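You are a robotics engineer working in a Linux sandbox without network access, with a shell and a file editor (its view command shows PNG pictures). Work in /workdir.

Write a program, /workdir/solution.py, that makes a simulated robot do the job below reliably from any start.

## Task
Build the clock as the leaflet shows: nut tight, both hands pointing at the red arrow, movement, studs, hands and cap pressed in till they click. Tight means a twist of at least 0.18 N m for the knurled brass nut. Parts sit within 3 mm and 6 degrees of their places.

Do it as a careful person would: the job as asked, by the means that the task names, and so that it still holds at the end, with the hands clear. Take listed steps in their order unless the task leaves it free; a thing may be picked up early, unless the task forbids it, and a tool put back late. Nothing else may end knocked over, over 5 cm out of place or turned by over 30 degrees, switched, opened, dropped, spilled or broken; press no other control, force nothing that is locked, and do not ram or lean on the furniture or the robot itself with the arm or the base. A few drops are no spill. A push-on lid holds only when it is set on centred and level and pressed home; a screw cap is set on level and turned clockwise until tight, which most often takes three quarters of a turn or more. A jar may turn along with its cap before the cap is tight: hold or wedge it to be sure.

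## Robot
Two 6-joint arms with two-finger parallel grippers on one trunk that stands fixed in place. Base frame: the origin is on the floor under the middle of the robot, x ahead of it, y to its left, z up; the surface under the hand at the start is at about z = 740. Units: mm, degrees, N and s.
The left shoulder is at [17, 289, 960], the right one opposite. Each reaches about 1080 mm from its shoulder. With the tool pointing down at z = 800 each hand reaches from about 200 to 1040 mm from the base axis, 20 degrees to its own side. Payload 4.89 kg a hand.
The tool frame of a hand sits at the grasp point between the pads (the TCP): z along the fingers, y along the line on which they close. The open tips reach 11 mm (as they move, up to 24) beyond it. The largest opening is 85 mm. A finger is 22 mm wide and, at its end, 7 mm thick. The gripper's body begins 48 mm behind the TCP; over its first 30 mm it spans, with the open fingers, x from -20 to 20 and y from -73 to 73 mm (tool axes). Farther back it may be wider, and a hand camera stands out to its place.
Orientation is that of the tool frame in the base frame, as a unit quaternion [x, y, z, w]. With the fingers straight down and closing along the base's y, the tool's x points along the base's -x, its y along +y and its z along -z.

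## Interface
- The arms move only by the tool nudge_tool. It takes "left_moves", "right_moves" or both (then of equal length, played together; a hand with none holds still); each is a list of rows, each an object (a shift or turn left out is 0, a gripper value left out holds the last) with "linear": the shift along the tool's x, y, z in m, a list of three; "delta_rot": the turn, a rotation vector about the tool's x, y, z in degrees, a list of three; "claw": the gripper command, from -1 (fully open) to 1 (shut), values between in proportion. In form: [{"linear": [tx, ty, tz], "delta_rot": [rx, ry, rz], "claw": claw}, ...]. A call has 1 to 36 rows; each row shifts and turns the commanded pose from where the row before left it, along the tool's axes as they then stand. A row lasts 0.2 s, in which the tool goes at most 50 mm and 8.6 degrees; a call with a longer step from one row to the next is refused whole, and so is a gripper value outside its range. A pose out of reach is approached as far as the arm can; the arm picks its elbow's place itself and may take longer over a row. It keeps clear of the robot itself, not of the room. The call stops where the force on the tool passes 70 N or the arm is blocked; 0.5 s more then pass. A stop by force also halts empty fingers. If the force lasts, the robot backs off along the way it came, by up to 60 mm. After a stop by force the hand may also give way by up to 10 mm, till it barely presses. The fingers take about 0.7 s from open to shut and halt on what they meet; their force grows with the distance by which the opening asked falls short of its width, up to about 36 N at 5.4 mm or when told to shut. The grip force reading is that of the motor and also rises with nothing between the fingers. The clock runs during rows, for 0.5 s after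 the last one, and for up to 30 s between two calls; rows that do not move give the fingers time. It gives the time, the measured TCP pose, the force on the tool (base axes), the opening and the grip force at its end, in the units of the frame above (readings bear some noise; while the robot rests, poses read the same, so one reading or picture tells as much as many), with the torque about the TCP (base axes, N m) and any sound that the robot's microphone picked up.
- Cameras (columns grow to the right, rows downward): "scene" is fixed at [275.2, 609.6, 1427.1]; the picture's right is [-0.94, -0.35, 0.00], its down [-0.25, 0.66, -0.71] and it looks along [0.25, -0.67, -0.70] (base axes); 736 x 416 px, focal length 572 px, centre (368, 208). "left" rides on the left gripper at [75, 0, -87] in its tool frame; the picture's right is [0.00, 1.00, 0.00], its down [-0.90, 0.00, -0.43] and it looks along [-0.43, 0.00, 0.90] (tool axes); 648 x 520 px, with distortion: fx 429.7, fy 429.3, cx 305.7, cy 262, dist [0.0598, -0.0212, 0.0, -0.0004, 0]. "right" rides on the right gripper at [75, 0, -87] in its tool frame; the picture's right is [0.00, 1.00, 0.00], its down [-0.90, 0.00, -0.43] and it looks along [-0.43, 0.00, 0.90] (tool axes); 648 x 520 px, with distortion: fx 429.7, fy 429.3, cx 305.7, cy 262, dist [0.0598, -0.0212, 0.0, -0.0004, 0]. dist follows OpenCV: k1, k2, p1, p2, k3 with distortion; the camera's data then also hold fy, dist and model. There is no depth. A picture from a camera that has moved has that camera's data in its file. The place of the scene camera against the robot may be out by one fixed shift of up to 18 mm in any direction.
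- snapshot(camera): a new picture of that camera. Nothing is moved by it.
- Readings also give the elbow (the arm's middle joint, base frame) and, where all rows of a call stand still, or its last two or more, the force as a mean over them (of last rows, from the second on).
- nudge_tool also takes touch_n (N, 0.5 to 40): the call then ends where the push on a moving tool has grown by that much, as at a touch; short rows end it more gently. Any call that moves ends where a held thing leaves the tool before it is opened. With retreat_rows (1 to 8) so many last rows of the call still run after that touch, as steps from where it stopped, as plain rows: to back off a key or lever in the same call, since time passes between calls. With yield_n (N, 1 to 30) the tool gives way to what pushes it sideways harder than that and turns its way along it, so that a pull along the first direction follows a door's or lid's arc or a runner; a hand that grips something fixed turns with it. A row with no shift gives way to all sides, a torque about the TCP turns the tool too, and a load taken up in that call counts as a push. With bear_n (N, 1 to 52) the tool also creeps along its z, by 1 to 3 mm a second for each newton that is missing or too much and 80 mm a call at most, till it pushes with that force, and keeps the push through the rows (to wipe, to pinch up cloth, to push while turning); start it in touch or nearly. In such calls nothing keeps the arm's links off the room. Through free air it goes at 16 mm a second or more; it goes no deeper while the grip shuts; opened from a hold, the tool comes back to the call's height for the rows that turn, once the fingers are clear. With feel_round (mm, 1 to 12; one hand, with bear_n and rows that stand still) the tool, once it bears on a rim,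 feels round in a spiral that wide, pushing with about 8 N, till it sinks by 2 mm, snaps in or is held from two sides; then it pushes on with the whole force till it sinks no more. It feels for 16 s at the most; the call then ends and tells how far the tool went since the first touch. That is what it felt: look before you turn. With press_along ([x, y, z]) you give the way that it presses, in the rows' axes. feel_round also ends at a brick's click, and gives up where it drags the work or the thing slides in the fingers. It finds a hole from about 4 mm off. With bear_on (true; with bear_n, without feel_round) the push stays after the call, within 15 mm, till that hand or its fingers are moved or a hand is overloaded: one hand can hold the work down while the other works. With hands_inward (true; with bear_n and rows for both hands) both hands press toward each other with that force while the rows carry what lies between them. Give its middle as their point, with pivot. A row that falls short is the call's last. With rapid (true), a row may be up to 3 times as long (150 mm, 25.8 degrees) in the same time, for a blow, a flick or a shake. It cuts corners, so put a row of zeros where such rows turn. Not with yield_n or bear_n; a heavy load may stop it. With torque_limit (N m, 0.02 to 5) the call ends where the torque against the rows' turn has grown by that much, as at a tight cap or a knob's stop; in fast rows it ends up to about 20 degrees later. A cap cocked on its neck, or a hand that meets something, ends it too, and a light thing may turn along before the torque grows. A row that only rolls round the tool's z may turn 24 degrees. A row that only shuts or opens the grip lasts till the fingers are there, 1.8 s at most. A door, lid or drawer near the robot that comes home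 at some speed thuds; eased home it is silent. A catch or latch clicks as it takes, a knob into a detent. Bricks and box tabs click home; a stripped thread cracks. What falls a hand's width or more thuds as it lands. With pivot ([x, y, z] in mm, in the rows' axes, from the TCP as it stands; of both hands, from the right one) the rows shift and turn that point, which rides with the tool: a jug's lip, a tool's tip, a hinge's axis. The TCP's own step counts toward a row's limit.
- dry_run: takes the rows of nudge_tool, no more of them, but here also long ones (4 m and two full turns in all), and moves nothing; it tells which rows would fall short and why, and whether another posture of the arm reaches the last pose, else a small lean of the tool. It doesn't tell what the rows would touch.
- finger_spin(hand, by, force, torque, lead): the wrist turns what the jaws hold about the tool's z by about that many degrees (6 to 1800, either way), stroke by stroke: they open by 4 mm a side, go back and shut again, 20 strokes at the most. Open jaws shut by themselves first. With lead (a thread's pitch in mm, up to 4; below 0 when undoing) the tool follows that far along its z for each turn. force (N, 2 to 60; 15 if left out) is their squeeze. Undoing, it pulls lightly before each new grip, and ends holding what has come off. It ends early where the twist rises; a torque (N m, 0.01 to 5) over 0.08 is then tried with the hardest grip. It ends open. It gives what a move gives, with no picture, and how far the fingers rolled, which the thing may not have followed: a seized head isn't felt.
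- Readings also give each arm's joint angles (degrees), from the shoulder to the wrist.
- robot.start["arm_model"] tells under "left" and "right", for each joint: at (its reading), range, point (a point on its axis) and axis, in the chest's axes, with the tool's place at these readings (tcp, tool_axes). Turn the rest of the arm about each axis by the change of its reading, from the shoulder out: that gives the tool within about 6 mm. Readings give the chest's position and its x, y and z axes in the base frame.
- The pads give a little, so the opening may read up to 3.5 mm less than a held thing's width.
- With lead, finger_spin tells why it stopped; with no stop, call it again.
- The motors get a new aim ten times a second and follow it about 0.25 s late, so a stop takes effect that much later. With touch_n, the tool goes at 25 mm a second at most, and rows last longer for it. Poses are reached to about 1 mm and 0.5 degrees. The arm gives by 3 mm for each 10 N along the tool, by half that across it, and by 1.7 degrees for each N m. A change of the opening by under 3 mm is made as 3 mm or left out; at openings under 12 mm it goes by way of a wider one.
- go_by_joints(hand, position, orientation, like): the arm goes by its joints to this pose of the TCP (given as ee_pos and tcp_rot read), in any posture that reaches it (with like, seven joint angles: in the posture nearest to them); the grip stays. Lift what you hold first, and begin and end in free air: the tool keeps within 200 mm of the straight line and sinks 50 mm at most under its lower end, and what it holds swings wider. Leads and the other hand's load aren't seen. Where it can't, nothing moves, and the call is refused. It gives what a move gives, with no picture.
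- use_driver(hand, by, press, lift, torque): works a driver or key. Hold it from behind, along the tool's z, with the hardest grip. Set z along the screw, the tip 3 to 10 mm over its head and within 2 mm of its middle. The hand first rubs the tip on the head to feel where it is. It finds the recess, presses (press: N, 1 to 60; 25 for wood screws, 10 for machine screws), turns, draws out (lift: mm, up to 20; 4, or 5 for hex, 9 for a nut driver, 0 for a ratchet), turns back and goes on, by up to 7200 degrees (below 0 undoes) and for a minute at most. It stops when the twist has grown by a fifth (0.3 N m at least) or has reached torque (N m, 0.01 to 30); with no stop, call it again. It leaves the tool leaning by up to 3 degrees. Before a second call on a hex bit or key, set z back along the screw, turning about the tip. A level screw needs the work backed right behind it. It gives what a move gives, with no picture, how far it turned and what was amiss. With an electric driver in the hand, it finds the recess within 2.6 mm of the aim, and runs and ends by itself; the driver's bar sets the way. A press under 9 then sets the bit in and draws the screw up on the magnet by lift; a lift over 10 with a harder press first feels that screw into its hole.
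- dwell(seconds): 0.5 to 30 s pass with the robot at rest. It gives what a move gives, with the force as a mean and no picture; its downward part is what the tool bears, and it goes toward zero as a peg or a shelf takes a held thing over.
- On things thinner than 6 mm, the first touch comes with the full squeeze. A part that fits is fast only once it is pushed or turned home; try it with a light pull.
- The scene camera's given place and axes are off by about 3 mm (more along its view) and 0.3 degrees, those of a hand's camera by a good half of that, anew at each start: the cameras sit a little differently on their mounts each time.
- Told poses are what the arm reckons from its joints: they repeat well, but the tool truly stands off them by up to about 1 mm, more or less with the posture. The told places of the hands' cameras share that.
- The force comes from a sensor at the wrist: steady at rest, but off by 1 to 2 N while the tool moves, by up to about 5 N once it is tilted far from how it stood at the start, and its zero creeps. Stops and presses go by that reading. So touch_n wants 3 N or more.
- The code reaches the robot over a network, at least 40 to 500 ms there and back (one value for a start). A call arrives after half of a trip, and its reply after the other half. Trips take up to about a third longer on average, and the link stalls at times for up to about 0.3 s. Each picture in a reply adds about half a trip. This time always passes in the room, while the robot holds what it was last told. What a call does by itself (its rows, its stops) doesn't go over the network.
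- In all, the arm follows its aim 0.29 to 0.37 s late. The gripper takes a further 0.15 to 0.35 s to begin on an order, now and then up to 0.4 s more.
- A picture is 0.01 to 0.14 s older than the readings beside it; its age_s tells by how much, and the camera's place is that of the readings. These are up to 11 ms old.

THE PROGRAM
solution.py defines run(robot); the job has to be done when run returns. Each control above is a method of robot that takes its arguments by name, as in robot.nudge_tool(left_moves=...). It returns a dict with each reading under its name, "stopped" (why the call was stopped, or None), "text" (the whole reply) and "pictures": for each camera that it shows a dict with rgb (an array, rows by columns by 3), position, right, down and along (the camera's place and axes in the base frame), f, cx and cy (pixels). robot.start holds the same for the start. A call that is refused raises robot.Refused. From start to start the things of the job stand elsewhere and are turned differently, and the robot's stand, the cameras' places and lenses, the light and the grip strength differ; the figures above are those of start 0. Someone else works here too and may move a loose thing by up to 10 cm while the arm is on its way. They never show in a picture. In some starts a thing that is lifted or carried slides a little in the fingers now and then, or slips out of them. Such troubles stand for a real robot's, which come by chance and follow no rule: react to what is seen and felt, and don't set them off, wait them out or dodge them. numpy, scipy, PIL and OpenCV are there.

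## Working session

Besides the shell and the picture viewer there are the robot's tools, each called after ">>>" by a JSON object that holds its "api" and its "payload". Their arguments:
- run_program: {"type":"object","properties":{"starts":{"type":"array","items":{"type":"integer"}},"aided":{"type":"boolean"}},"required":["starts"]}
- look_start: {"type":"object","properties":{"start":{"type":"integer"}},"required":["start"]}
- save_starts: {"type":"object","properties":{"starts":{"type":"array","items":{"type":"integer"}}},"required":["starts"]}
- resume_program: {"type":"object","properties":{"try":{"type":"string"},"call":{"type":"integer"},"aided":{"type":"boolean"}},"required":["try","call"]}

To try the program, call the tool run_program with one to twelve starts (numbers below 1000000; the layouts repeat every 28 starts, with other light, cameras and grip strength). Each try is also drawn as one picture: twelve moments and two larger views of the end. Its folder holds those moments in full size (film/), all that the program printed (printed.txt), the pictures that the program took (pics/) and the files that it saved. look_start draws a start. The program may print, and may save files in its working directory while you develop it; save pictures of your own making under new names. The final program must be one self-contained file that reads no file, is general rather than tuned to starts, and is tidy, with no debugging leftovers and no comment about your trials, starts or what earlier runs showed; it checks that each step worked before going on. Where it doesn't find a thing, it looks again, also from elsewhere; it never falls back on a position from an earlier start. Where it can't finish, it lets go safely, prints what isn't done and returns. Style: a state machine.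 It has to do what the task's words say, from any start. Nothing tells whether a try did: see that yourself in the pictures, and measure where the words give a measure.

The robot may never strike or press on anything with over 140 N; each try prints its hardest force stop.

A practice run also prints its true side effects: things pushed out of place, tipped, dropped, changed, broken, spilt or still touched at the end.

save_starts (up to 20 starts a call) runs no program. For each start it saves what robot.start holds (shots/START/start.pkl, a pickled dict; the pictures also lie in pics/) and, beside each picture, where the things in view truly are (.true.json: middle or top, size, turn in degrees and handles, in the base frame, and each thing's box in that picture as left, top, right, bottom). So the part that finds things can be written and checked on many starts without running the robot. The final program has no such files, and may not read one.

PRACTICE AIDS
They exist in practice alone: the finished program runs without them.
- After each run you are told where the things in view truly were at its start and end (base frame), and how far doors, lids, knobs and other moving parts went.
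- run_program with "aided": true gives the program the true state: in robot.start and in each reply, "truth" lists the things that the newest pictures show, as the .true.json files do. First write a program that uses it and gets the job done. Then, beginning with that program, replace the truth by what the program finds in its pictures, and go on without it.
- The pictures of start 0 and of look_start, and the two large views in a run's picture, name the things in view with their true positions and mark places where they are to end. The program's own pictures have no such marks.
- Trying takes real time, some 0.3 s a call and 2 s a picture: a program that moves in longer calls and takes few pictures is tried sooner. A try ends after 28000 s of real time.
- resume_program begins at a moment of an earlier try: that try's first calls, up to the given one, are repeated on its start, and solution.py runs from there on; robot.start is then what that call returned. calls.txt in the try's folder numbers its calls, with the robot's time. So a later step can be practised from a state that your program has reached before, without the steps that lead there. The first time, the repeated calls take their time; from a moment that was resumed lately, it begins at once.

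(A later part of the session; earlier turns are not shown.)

```bash
cd /workdir; ls; wc -l src/*; cat build.sh; diff -rq src src_035
```

```text
__pycache__
aa.py
base.py
build.sh
cam.py
ck.py
cl.py
cov.py
cov2.py
dev.py
dv.py
dy.py
e1.py
ed.py
endv.py
exp
fix0left.pkl
ih.py
kin.py
lg.py
miny.py
mont.py
nt.sh
om.py
park.py
pics
plan.py
pu.py
rp.py
rp2.py
runs
short.py
shots
show.py
slid.py
solution.py
src
src_035
st.py
start0
sv.py
t.py
tab.py
tr.sh
tw.py
v
wall.py
   335 src/a_geometry.py
   333 src/b_vision.py
   136 src/c_dial.py
   284 src/d_bench.py
   256 src/e_motion.py
   280 src/f_plans.py
   457 src/g_job.py
    57 src/z_dev.py
  2138 total
#!/bin/bash
# build.sh [extra files]: dev build (RES="run call" replays a log first); build.sh final: without the harness
cd /workdir
if [ "$1" = final ]; then cat src/[a-y]*.py > solution.py; else cat src/[a-y]*.py "$@" src/z_dev.py > solution.py; fi
if [ -n "$RES" ]; then set -- $RES; sed -i "s/^_RESUME = None/_RESUME = ('$1', $2)/" solution.py; fi
python3 -m py_compile solution.py
Files src/b_vision.py and src_035/b_vision.py differ
Files src/c_dial.py and src_035/c_dial.py differ
Files src/d_bench.py and src_035/d_bench.py differ
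Files src/f_plans.py and src_035/f_plans.py differ
Files src/g_job.py and src_035/g_job.py differ
```

```bash
cd /workdir; cat src/a_geometry.py src/b_vision.py
```

```text
"""Builds the resin clock in the order of its leaflet.

Lengths are in mm and angles in degrees, in the base frame unless said otherwise.
A pose is a 4 x 4 matrix. A part's z axis points up when it sits in the clock,
and its x axis then points at the dial's red arrow.
"""
import itertools
from collections import namedtuple
from dataclasses import dataclass
from enum import Enum, auto
from functools import cached_property, lru_cache

import cv2
import numpy as np
from scipy.optimize import least_squares
from scipy.spatial import ConvexHull
from scipy.spatial.transform import Rotation

X, Y, Z = np.eye(3)
TABLE = 740.0
HANDS = ("left", "right")
SIDE = {"left": 1.0, "right": -1.0}
OTHER = {"left": "right", "right": "left"}


# ---------------------------------------------------------------- geometry

def unit(v):
    return np.asarray(v, float) / np.linalg.norm(v)


def turn(axis, degrees):
    return cv2.Rodrigues(np.asarray(axis, float) * np.radians(degrees))[0]


def turn_vector(matrix):
    return Rotation.from_matrix(matrix).as_rotvec(degrees=True)


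def angle_between(a, b):
    return float(np.degrees(np.arccos(np.clip(unit(a) @ unit(b), -1, 1))))


def wrapped(degrees):
    return (degrees + 180.0) % 360.0 - 180.0


def heading(degrees):
    return np.array([np.cos(np.radians(degrees)), np.sin(np.radians(degrees)), 0.0])


def bearing(v):
    return float(np.degrees(np.arctan2(v[1], v[0])))


def frame(z, x):
    """The axes with this z, and with x as near to the given one as can be."""
    z = unit(z)
    x = unit(x - z * (z @ x))
    return np.column_stack([x, np.cross(z, x), z])


def pose(position=(0, 0, 0), axes=None):
    out = np.eye(4)
    out[:3, 3] = position
    if axes is not None:
        out[:3, :3] = axes
    return out


def shifted(at, by):
    return pose(at[:3, 3] + by, at[:3, :3])


def carry(at, points):
    return np.asarray(points, float) @ at[:3, :3].T + at[:3, 3]


def inverse(at):
    return pose(-at[:3, :3].T @ at[:3, 3], at[:3, :3].T)


def level_distance(a, b):
    return float(np.hypot(a[0] - b[0], a[1] - b[1]))


def laid_on(own, seen, weights):
    """The pose on the table that brings its own points nearest to the places where they are seen."""
    own, seen = (np.array([complex(*point[:2]) for point in points]) for points in (own, seen))
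    own_middle, seen_middle = np.average(own, weights=weights), np.average(seen, weights=weights)
    angle = np.angle(np.sum(weights * (seen - seen_middle) * np.conj(own - own_middle)))
    origin = seen_middle - own_middle * np.exp(1j * angle)
    return pose((origin.real, origin.imag, TABLE), turn(Z, np.degrees(angle)))


def lathe(*profile, sides=32):
    """Corner points of a convex turned piece with this (radius, z) profile."""
    a = np.linspace(0, 2 * np.pi, sides, endpoint=False)
    return np.vstack([np.column_stack([r * np.cos(a), r * np.sin(a), np.full(sides, z)])
                      for r, z in profile])


def prism(outline, *levels):
    return np.array([(x, y, z) for z in levels for x, y in outline], float)


def block(xs, ys, zs):
    return np.array(list(itertools.product(xs, ys, zs)), float)


def face_planes(points):
    equations = ConvexHull(points).equations
    return equations[np.unique(equations.round(2), axis=0, return_index=True)[1]]


class Solid:
    """A convex body that may stand in the way of the fingers or of a camera."""

    def __init__(self, points):
        self.points = points
        self.low, self.high = points.min(0), points.max(0)

    @cached_property
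    def faces(self):
        return face_planes(self.points)

    @cached_property
    def column(self):
        """The faces of the body together with all the room under it."""
        return face_planes(np.vstack([self.points, self.points * (1, 1, 0)]))

    def clearance(self, points, enough):
        """How far the nearest point stays from the body and the room under it, up to enough."""
        near = (points < self.high + enough).all(1) & (points[:, :2] > self.low[:2] - enough).all(1)
        if not near.any():
            return enough
        return min(enough, float((points[near] @ self.column[:, :3].T + self.column[:, 3]).max(1).min()))

    def crossed(self, eye, ends):
        """Which of the lines from the eye to the ends pass through the body."""
        at_eye = self.faces[:, :3] @ eye + self.faces[:, 3]
        rates = (ends - eye) @ self.faces[:, :3].T
        shares = -at_eye / np.where(rates == 0, 1e-9, rates)
        return np.where(rates < 0, shares, 0).max(1) < np.where(rates >= 0, shares, 1).min(1).clip(max=1)


def clearance(points, solids, enough):
    return min([enough, points[:, 2].min() - TABLE] + [solid.clearance(points, enough) for solid in solids])


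# ---------------------------------------------------------------- the kit

DIAL_RADIUS, DIAL_HEIGHT = 95.0, 16.0
HOLE_RING, HOLE_CHAMFER = 77.0, 1.2
HEAD, PIN = 12.0, 8.0
BUSH_TOP, SPINDLE_TOP = 39.0, 59.0
WASHER_BORE = 10.4
CASE_OUTLINE = [(18, -6), (18, 6), (6, 18), (-14, 18), (-18, 14), (-18, -14), (-14, -18), (6, -18)]


@dataclass(frozen=True, eq=False)
class Kind:
    """One sort of part. Its levels are taken along its own z axis."""
    name: str
    colour: str
    pieces: tuple           # convex, the main one first
    width: float            # of the round piece that it is set in by
    tips: tuple             # levels on it that the finger tips may reach, the best first
    seat: float             # its level over the dial's foot in the finished clock
    straddle: float         # the opening at which the finger tips bear on its top
    handle: float = None    # the level up to which a hand covers it that passes it on
    pin: float = 0.0
    clicks: bool = True
    keyed: bool = False

    @cached_property
    def points(self):
        return np.vstack(self.pieces)

    @cached_property
    def top(self):
        return float(self.pieces[0][:, 2].max())

    @cached_property
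    def middle(self):
        return self.top / 2

    @cached_property
    def radius(self):
        return float(np.hypot(*self.pieces[0][:, :2].T).max())

    @cached_property
    def size(self):
        return float(np.linalg.norm(self.points - Z * self.middle, axis=1).max())


def stud(name, colour, width, pin):
    r, p = width / 2, pin / 2
    pieces = (lathe((r - 0.3, 0), (r, 0.4), (r, HEAD - 1.5), (r - 1.2, HEAD), sides=24),
              lathe((p, 0), (p, 0.8 - PIN), (p - 0.7, -PIN), sides=16))
    return Kind(name, colour, pieces, width, (2.5,), DIAL_HEIGHT, 0.0, handle=-1.5, pin=pin)


def clock_hand(name, width, blade, length, seat, straddle):
    tip = [(length - blade / 2 + blade / 2 * np.cos(a), blade / 2 * np.sin(a))
           for a in np.linspace(-np.pi / 2, np.pi / 2, 9)]
    pieces = (lathe((width / 2, 0), (width / 2, 7), sides=24),
              prism([(0, blade / 2), (0, -blade / 2)] + tip, 2, 4.8))
    return Kind(name, "dark", pieces, width, (1.5,), seat, straddle, keyed=True)


MOVEMENT = Kind("movement", "works",
                (prism(CASE_OUTLINE, 0.2, 16), lathe((4.4, 16), (4.4, 32), sides=16),
                 lathe((2.1, 39.5), (2.1, 52), sides=12)),
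                9.0, (19.0,), 7.0, 14.0, handle=14.0, keyed=True)
COVER = Kind("cover", "yellow", (lathe((28.5, 0), (28.5, 9.2), (27.7, 10), sides=48),),
             57.0, (2.5,), 17.0, 24.0, clicks=False)
WASHER = Kind("washer", "steel", (lathe((12, 0), (12, 3)),), 24.0, (-3.0, 0.7), 27.0, 14.0, clicks=False)
NUT = Kind("nut", "brass", (lathe((14, 0), (14, 8)),), 28.0, (1.5,), 30.0, 16.0, clicks=False)
TEAL = stud("teal stud", "teal", 21.0, 8.6)
ORANGE = stud("orange stud", "orange", 15.6, 6.3)
HOUR = clock_hand("hour hand", 17.0, 10.0, 45.5, 38.5, 10.0)
MINUTE = clock_hand("minute hand", 14.2, 8.0, 66.0, 46.5, 7.0)
CAP = Kind("cap", "red", (lathe((7.8, 0), (7.8, 11.5), (6.6, 13), sides=24),),
           15.6, (2.0,), 53.5, 0.0, handle=5.0)
KINDS = (COVER, MOVEMENT, TEAL, ORANGE, CAP, NUT, HOUR, MINUTE, WASHER)


@dataclass(eq=False)
class Part:
    kind: Kind
    pose: np.ndarray
    misfit: float = 0.0

    @property
    def middle(self):
        return carry(self.pose, Z * self.kind.middle)

    @property
    def axis(self):
        return self.pose[:3, 2]

    @property
    def tilt(self):
        return angle_between(self.axis, Z)

    @property
    def points(self):
        return carry(self.pose, self.kind.points)

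    @property
    def pieces(self):
        return [carry(self.pose, piece) for piece in self.kind.pieces]

    @cached_property
    def solids(self):
        return [Solid(piece) for piece in self.pieces]


def hole_places(dial):
    """The twelve stud holes at the dial's top, clockwise from the arrow."""
    return carry(dial, [HOLE_RING * heading(-30 * k) + DIAL_HEIGHT * Z for k in range(12)])


def hole_kind(k):
    return TEAL if k % 3 == 0 else ORANGE


class Step(namedtuple("Step", "kind hole", defaults=(None,))):
    """One part of the leaflet: on the spindle, or in a stud hole."""

    def seat(self, dial):
        place = 0 * Z if self.hole is None else HOLE_RING * heading(-30 * self.hole)
        return dial @ pose(place + self.kind.seat * Z)

    @property
    def entry(self):
        """How far over its seat the part may first touch something."""
        if self.hole is not None:
            return PIN
        return DIAL_HEIGHT - MOVEMENT.seat if self.kind is MOVEMENT else SPINDLE_TOP - self.kind.seat

    def __str__(self):
        return self.kind.name + ("" if self.hole is None else f" at {self.hole or 12} o'clock")


LEAFLET = ([Step(kind) for kind in (MOVEMENT, COVER, WASHER, NUT)]
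           + [Step(kind, k) for kind in (TEAL, ORANGE) for k in range(12) if hole_kind(k) is kind]
           + [Step(kind) for kind in (HOUR, MINUTE, CAP)])


# ---------------------------------------------------------------- the gripper

CAMERA_PLACE, CAMERA_AXIS = np.array([75.0, 0.0, -87.0]), unit([-0.43, 0.0, 0.9])
FINGER_HALF_WIDTH = 11.0
FULL_GAP = 85.0


def tip_reach(gap):
    """How far the finger tips stand beyond the TCP at this opening."""
    return float(np.sqrt(57.15 ** 2 - (gap / 2 - 6) ** 2) - 32.85)


def finger_pieces(gap):
    """Convex pieces that cover the fingers, in tool axes; each has its far face's corners first."""
    tip, g = tip_reach(gap), gap / 2

    def face(half_width, inner, outer, z):
        return block((-half_width, half_width), (inner, outer), (z,))

    pad = np.vstack([face(11, g, g + 7.2, tip), face(11, g, g + 7.2, tip - 38)])
    back = np.vstack([face(8, g + 5, g + 14.5, tip - 4), face(14, g + 1, g + 20, tip - 36)])
    links = np.vstack([face(14, g + 1, g + 42, tip - 36), face(20, min(g, 8), 80, -52)])
    return [piece * (1, sign, 1) for sign in (1, -1) for piece in (pad, back, links)]


def skin(corners, counts):
    """A net of points on the faces of a piece with eight corners."""
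    shares = np.array(list(itertools.product(*(np.linspace(0, 1, n) for n in counts))))
    shares = shares[((shares == 0) | (shares == 1)).any(1)]
    weights = [np.prod(np.where(corner, shares, 1 - shares), axis=1) for corner in block(*[(0, 1)] * 3)]
    return np.transpose(weights) @ corners


@lru_cache(maxsize=None)
def gripper_points(gap):
    """Points on the fingers, the gripper's body and its camera, in tool axes."""
    fingers = [skin(piece, counts) for piece, counts in zip(finger_pieces(gap), [(7, 7, 2), (7, 5, 3), (3, 3, 6)] * 2)]
    camera = skin(block((-25, 25), (-28, 28), (-25, 22)) + CAMERA_PLACE, (4, 4, 3))
    return np.vstack(fingers + [camera, lathe((42, -75), (45, -120), (50, -180), sides=12)])


def tool_axes(yaw, lean=0.0):
    """Fingers down, the camera behind them as seen along the yaw, the tips leaning ahead."""
    return turn(Z, yaw) @ turn(Y, -lean) @ np.diag([-1.0, 1.0, -1.0])


# ---------------------------------------------------------------- pictures

def log_colours(rgb):
    """Redness, yellowness and lightness of each pixel; the first two don't change in shade."""
    r, g, b = np.moveaxis(np.log(rgb + 4.0), -1, 0)
    return np.stack([r - g, g - b, g])


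def least(*terms):
    return np.minimum.reduce(terms)


def darkness(red, yellow, light):
    return least(-0.42 - light - red, -0.45 - 0.35 * (light + red) - 2.2 * yellow,
                 0.25 - np.abs(red + 0.15), yellow + 0.65)


def blackness(red, yellow, light):
    return np.maximum(darkness(red, yellow, light), least(-0.95 - light, 0.3 - red))


# Each rule is positive on its colour; the arguments are taken against the table's wood.
COLOURS = {
    "teal": lambda red, yellow, light: -0.40 - red,
    "orange": lambda red, yellow, light: least(red - 0.25, yellow + 0.07, 0.22 + 0.55 * red - yellow),
    "red": lambda red, yellow, light: least(red - 0.42, 0.02 - yellow + 0.08 * red),
    "yellow": lambda red, yellow, light: least(yellow - 0.15, 0.05 + 0.6 * yellow - red),
    "brass": lambda red, yellow, light: least(yellow - 0.22, 0.6 * yellow - 0.05 - red),
    "steel": lambda red, yellow, light: least(-0.10 - yellow - 0.5 * red, 0.35 - np.abs(red)),
    "pale": lambda red, yellow, light: least(-0.15 - yellow, red + 0.35, light + 0.55),
    "wood": lambda red, yellow, light: least(0.1 - np.abs(red), 0.13 - np.abs(yellow), light + 0.45),
    "hole": lambda red, yellow, light: -0.8 - light,
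    "dark": darkness,
    "case": blackness,
    "works": lambda red, yellow, light: np.maximum(blackness(red, yellow, light),
                                                   least(yellow - 0.2, 0.9 * yellow - red)),
}


def fill_holes(mask, largest):
    for contour in cv2.findContours(mask, cv2.RETR_LIST, cv2.CHAIN_APPROX_SIMPLE)[0]:
        if 0 < cv2.contourArea(contour, True) < largest:
            cv2.drawContours(mask, [contour], -1, 1, -1)
    return mask


class View:
    """One picture of a hand's camera, freed of distortion, with the place it was taken from."""

    def __init__(self, picture, hand, tool, gap, wood=None):
        self.hand, self.tool, self.gap = hand, tool, gap
        self.lens = np.array([[picture["f"], 0, picture["cx"]],
                              [0, picture["fy"], picture["cy"]], [0, 0, 1.0]])
        rgb = cv2.undistort(np.ascontiguousarray(picture["rgb"]), self.lens,
                            np.array(picture["dist"], float))
        self.rgb = cv2.GaussianBlur(rgb.astype(np.float32), (0, 0), 0.7)
        self.told = pose(picture["position"], frame(np.array(picture["along"], float),
                                                    np.array(picture["right"], float)))
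        self.correct(np.zeros(6))
        self.wood = np.median(log_colours(self.rgb[self.clear_pixels(8)]), axis=1) if wood is None else wood
        self.last_score = {}

    def correct(self, fix):
        """Applies the error of the camera's mount: a shift in tool axes and a turn of its own."""
        self.position = self.told[:3, 3] + self.tool[:3, :3] @ fix[:3]
        self.axes = self.told[:3, :3] @ turn(fix[3:], 1.0)
        self.matrix = self.lens @ self.axes.T

    def clear_pixels(self, margin):
< truncated 1 character >       """The pixels that lie within the picture and that the fingers don't cover."""
        frame_ = np.ones(self.rgb.shape[:2], np.uint8)
        frame_[8:-8, 9:-9] = 0
        return (frame_ | self.paint([carry(self.tool, piece) for piece in finger_pieces(self.gap)], margin)) == 0

    @cached_property
    def clear(self):
        return self.clear_pixels(4)

    def project(self, points):
        p = (np.asarray(points, float) - self.position) @ self.matrix.T
        return p[..., :2] / np.maximum(p[..., 2:], 1.0)

    def on_level(self, pixel, z):
        ray = np.linalg.solve(self.matrix, [pixel[0], pixel[1], 1.0])
        return self.position + ray * (z - self.position[2]) / min(ray[2], -0.05)

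    def pixel_size(self, point):
        return max(float((point - self.position) @ self.axes[:, 2]), 1.0) / self.lens[0, 0]

    def sample(self, image, points):
        u, v = np.moveaxis(np.rint(self.project(points)).astype(int), -1, 0)
        return image[np.clip(v, 0, image.shape[0] - 1), np.clip(u, 0, image.shape[1] - 1)]

    def sees(self, points):
        return self.sample(self.clear, points)

    def paint(self, pieces, margin):
        """The pixels that these convex pieces cover, and so many more round them."""
        canvas = np.zeros(self.rgb.shape[:2], np.uint8)
        for piece in pieces:
            hull = cv2.convexHull(np.clip(self.project(piece), -4000, 4000).astype(np.float32))
            cv2.fillConvexPoly(canvas, np.rint(hull * 16).astype(np.int32), 1, shift=4)
        return cv2.dilate(canvas, np.ones((2 * margin + 1,) * 2, np.uint8))

    def score(self, colour):
        if colour not in self.last_score:
            against_wood = log_colours(self.rgb) - self.wood[:, None, None]
            self.last_score = {colour: COLOURS[colour](*against_wood).astype(np.float32)}
        return self.last_score[colour]

    def mask(self, colour):
        return ((self.score(colour) > 0) & self.clear).astype(np.uint8)

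    def flatten(self, image, corner, size, step):
        """The image as it lies on the level of corner, with columns along x and rows along y."""
        to_pixels = self.matrix @ np.column_stack([X * step, Y * step, corner - self.position])
        return cv2.warpPerspective(image, to_pixels, size, flags=cv2.INTER_LINEAR | cv2.WARP_INVERSE_MAP)

    def blobs(self, colour, z):
        """Place on level z and area of each patch of this colour."""
        mask = cv2.morphologyEx(self.mask(colour), cv2.MORPH_OPEN, np.ones((3, 3), np.uint8))
        for contour in cv2.findContours(mask, cv2.RETR_CCOMP, cv2.CHAIN_APPROX_NONE)[0]:
            m = cv2.moments(contour)
            if m["m00"] > 12 and cv2.contourArea(contour, True) < 0:
                place = self.on_level((m["m10"] / m["m00"], m["m01"] / m["m00"]), z)
                yield place, (m["m00"] + 0.5 * len(contour)) * self.pixel_size(place) ** 2

    def washers(self, centre, reach):
        """Places of washers on the level of centre, the clearest first. They mirror all, so only their rims tell."""
        step = max(0.4, 0.8 * self.pixel_size(centre))
        corner, size, half = centre - reach * (X + Y), (int(2 * reach / step),) * 2, int(14 / step)
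        along_y, along_x = np.gradient(self.flatten(np.log(self.rgb + 4.0), corner, size, step), step, axis=(0, 1))
        edges = ((along_x + 1j * along_y) ** 2).sum(2)
        edges /= np.abs(edges) + 0.03 ** 2
        rows, columns = np.mgrid[-half:half + 1, -half:half + 1] * step
        rims = []
        for radius in (WASHER.radius, WASHER_BORE / 2):
            ring = np.exp(-((np.hypot(rows, columns) - radius) / 0.7) ** 2)
            ring = ring / ring.sum() * np.exp(2j * np.arctan2(rows, columns))
            rims.append(cv2.filter2D(edges.real, -1, ring.real) + cv2.filter2D(edges.imag, -1, ring.imag))
        match = (rims[0] + rims[1]) * (least(*rims) > 0.35)
        peaks = np.argwhere((match > 0) & (match >= cv2.dilate(match, np.ones((half, half)))))
        face = np.array([radius * heading(a) for radius in (7.0, 10.3) for a in range(0, 360, 20)])
        places = [corner + step * np.r_[column, row, 0] for row, column in sorted(peaks, key=lambda at: -match[tuple(at)])]
        return [place for place in places if (self.sample(self.score("steel"), place + face) > 0).mean() > 0.8]

    def spots(self, kind):
        """The pixels at the middles of whole patches that have the colour, girth and length of this kind."""
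        centre = self.on_level(self.lens[:2, 2], TABLE + 12)
        step = self.pixel_size(centre)
        if kind is WASHER:
            yield from (self.project(place) for place in self.washers(centre, 380 * step) if self.sees(place))
            return
        colour = "case" if kind is MOVEMENT else kind.colour
        mask = fill_holes(cv2.medianBlur(self.mask(colour), 3), 400 / step ** 2)
        if kind.keyed:
            mask = cv2.morphologyEx(mask, cv2.MORPH_OPEN, np.ones((2 * int(1.6 / step) + 1,) * 2, np.uint8))
        depth = cv2.GaussianBlur(cv2.distanceTransform(mask, cv2.DIST_L2, 5), (0, 0), 1.5 / step)
        narrowest = kind.radius * (0.25 if kind is MOVEMENT else 0.45)
        peaks = depth >= cv2.dilate(depth, np.ones((2 * int(narrowest / step) + 3,) * 2, np.uint8))
        length = np.ptp(kind.points, axis=0).max()
        shortest, longest = (0.85, 1.16) if kind in (HOUR, MINUTE) else (0.6, 2.6 if kind.pin else 1.6)
        cut_off = cv2.dilate(1 - self.clear.astype(np.uint8), np.ones((5, 5), np.uint8)) > 0
        count, labels, boxes, _ = cv2.connectedComponentsWithStats(mask)
        for label in range(1, count):
            x, y, w, h, area = boxes[label]
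            patch = labels[y:y + h, x:x + w] == label
            hollow = np.median(self.score(colour)[y:y + h, x:x + w][patch]) < 0.02
            if area * step ** 2 < narrowest ** 2 or hollow or cut_off[y:y + h, x:x + w][patch].any():
                continue
            hull = cv2.convexHull(cv2.findNonZero(patch.astype(np.uint8)))[:, 0] + (x, y)
            rim = np.float32([self.on_level(pixel, TABLE + 12)[:2] for pixel in hull])
            inner = depth[y:y + h, x:x + w] * patch
            girth = inner.max() * self.pixel_size(self.on_level((x + w / 2, y + h / 2), TABLE + 12))
            if narrowest < girth < 1.35 * kind.radius and shortest < 2 * cv2.minEnclosingCircle(rim)[1] / length < longest:
                tops = peaks[y:y + h, x:x + w] & (inner >= (0.75 if kind.pin else 1.0) * inner.max())
                yield from cv2.connectedComponentsWithStats(tops.astype(np.uint8))[3][1:] + (x, y)


def coverage(views, colour, corner, size, step):
    """For a grid on the level of corner: how many views show the colour there, and how many see it."""
    return (sum(view.flatten(view.mask(colour).astype(np.float32), corner, size, step) for view in views),
            sum(view.flatten(view.clear.astype(np.float32), corner, size, step) for view in views))


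# ---------------------------------------------------------------- fitting outlines

class EdgeMap:
    """Signed distance in mm to the edge of a colour, in the piece of a view round a point.

    The edge can't be seen behind the solids, nor next to the alike pieces, which have its colour.
    """

    def __init__(self, view, kind, point, solids=(), alike=(), blur=0.0):
        reach = kind.size + 14
        self.view, self.step = view, view.pixel_size(point)
        self.blur = max(blur, 0.3 + 0.5 * self.step)
        bundle = point + np.vstack([0 * Z, reach * np.eye(3), -reach * np.eye(3)])
        self.solids = [solid for solid in solids if solid.crossed(view.position, bundle).any()
                       or solid.clearance(point[None], 2 * reach) < 2 * reach]
        self.merged = view.paint(alike, 3) > 0
        half = int(min(reach / self.step * 1.3, 330)) + 6
        self.zoom = 3 if half < 60 else 2
        self.corner = np.rint(view.project(point)) - half
        window = np.array([[1 / self.zoom, 0, self.corner[0]], [0, 1 / self.zoom, self.corner[1]]])
        if kind is WASHER:
            top = point + kind.middle * Z
            score = view.paint([place - kind.top * Z + kind.points for place in view.washers(top, reach)[:1]], 0) - 0.6
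        else:
            score = view.score(kind.colour)
        score, clear = (cv2.warpAffine(np.float32(image), window, (2 * half * self.zoom,) * 2, borderValue=-1,
                                       flags=cv2.INTER_LINEAR | cv2.WARP_INVERSE_MAP) for image in (score, view.clear))
        mask = cv2.medianBlur((score > 0).astype(np.uint8), 5)
        mask |= fill_holes(mask & (clear > 0.5), 150 / (self.step / self.zoom) ** 2)
        outside = cv2.distanceTransform(1 - mask, cv2.DIST_L2, 5)
        inside = cv2.distanceTransform(mask, cv2.DIST_L2, 5)
        signed = np.clip(np.where(mask > 0, 0.5 - inside, outside - 0.5), -500, 500)
        self.field = cv2.GaussianBlur((signed * self.step / self.zoom).astype(np.float32), (0, 0), 1.0)

    def hidden(self, points):
        eye = self.view.position
        just_before = points + (eye - points) * 2.0 / np.linalg.norm(eye - points, axis=1, keepdims=True)
        return np.any([self.view.sample(self.merged, points)]
                      + [solid.crossed(eye, just_before) for solid in self.solids], axis=0)

    def distance(self, points):
        at = ((self.view.project(points) - self.corner) * self.zoom).astype(np.float32)
        return cv2.remap(self.field, at[..., 0], at[..., 1], cv2.INTER_LINEAR,
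                         borderMode=cv2.BORDER_REPLICATE).astype(float)


def outline(view, pieces, spacing):
    """Points of the pieces that lie on their joint outline in the view."""
    hulls, rims = [], []
    for piece in pieces:
        pixels = view.project(piece)
        order = cv2.convexHull(pixels.astype(np.float32), returnPoints=False).ravel()
        ring = np.append(order, order[0])
        edges = np.diff(pixels[ring], axis=0)
        lengths = np.hypot(*edges.T) + 1e-9
        run = np.append(0, np.cumsum(lengths))
        marks = np.linspace(0, run[-1], max(8, int(run[-1] / spacing)), endpoint=False)
        rims.append(np.column_stack([np.interp(marks, run, piece[ring, i]) for i in range(3)]))
        normals = np.column_stack([edges[:, 1], -edges[:, 0]]) / lengths[:, None]
        hulls.append((normals, (normals * pixels[order]).sum(1)))
    kept = []
    for i, rim in enumerate(rims):
        pixels, free = view.project(rim), np.ones(len(rim), bool)
        for j, (normals, offsets) in enumerate(hulls):
            if j != i:
                free &= (pixels @ normals.T - offsets).max(1) > 0.5
        kept.append(rim[free])
    return np.vstack(kept)


def moved_by(at, pivot, change):
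    """The pose shifted by change[:3] and turned about the pivot by change[3:]."""
    spin = turn(change[3:], 1.0)
    return pose(pivot + change[:3] + spin @ (at[:3, 3] - pivot), spin @ at[:3, :3])


def freedoms(shifts=(), turns=()):
    """Rows of six numbers: the shifts and turns by which a part is likely to be out."""
    return np.array([np.r_[s, 0, 0, 0] for s in shifts] + [np.r_[0, 0, 0, t] for t in turns])


def fit_outline(part, maps, freedom, rounds=10):
    """Moves the part till its outline lies on the edges in the maps, which blur may have swollen a little.

    The result's misfit runs from 0 (all of the outline found) to 1 (none of it).
    """
    kind, pivot = part.kind, part.middle
    probes = 0.3 / (np.linalg.norm(freedom[:, :3], axis=1) + np.linalg.norm(freedom[:, 3:], axis=1) * kind.size / 57)
    amounts, swell = np.zeros(len(freedom)), 0.0
    for i in range(rounds + 1):
        at = moved_by(part.pose, pivot, amounts @ freedom)
        pieces = Part(kind, at).pieces
        nearby = [np.eye(4)] + [moved_by(part.pose, pivot, amounts @ freedom + row * probe) @ inverse(at)
                                for row, probe in zip(freedom, probes) if i < rounds]
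        found, widths, in_view = [], [], 0
        for edges in maps:
            points = outline(edges.view, pieces, max(1.5, kind.size / 24 / edges.step))
            points = points[edges.view.sees(points)]
            in_view += len(points)
            points = points[~edges.hidden(points)]
            if len(points):
                found.append(edges.distance(np.stack([carry(near, points) for near in nearby])))
                widths.append(np.full(len(points), edges.blur))
        if sum(map(len, widths)) < 10:
            return Part(kind, at, 1.0)
        found, widths = np.hstack(found), np.concatenate(widths)
        errors = found[0] + swell * widths
        if i == rounds:
            loose = 2 * widths if rounds else 6 * widths
            missed = np.sum(errors ** 2 / (errors ** 2 + loose ** 2)) + 0.4 * (in_view - len(errors))
            return Part(kind, at, float(missed / in_view + 0.05 * swell ** 2))
        slopes = np.column_stack([(found[1:] - found[0]).T / probes, widths])
        soft = widths * max(1.0, 6.0 * 0.7 ** i)
        weights = 1 / (1 + (errors / soft) ** 2) / (3 * widths) ** 2
        stiffness = np.append(np.ones(len(amounts)), 4.0)
        system = slopes.T @ (slopes * weights[:, None]) + np.diag(stiffness)
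        change = np.linalg.solve(system, slopes.T @ (errors * weights) + stiffness * np.append(amounts, swell))
        amounts, swell = amounts - change[:-1], float(np.clip(swell - change[-1], -1, 1))


def resting_axes(kind):
    """The ways in which a part of this kind may rest, each as a list of axes that differ by their turn."""
    def tipped(tilt, step, rolls=(0,)):
        return [turn(Z, a) @ turn(Y, tilt) @ turn(Z, roll) for a in range(0, 360, step) for roll in rolls]

    if kind is MOVEMENT:
        return [tipped(0, 15)] + [tipped(tilt, 20, (roll,)) for tilt in (90, 114) for roll in (0, 90, 180, 270, 45, -45)]
    if kind.keyed:
        return [tipped(0, 10)]
    if kind.pin:
        return [tipped(0, 360), tipped(180, 360), tipped(92, 30), tipped(58, 30)]
    return [tipped(0, 360)] + ([tipped(90, 30)] if kind is CAP else [])


def resting_fits(kind, view, pixel, level, maps):
    """Fits to the maps for a part that shows at the pixel, in each way that it may rest on the level."""
    slide = [8 * X, 8 * Y, (1.0 if len(maps) > 1 else 0.2) * Z]
    on_foot = [(ways, -((kind.points - Z * kind.middle) @ ways[0][2]).min()) for ways in resting_axes(kind)]
    hanging = [([np.eye(3)], kind.middle)] if kind.pin and level > TABLE + PIN else []
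    for ways, depth in on_foot + hanging:
        middle = view.on_level(pixel, level + depth)
        guesses = [Part(kind, pose(middle - axes[:, 2] * kind.middle, axes)) for axes in ways]
        guesses.sort(key=lambda guess: fit_outline(guess, maps, freedoms(slide), 0).misfit)
        for guess in guesses[:1 + len(ways) // 8]:
            fit = fit_outline(guess, maps, freedoms(slide, [25 * Z] if len(ways) > 1 else []), 8)
            yield Part(kind, shifted(fit.pose, max(0.0, middle[2] - fit.middle[2]) * Z), fit.misfit)
```

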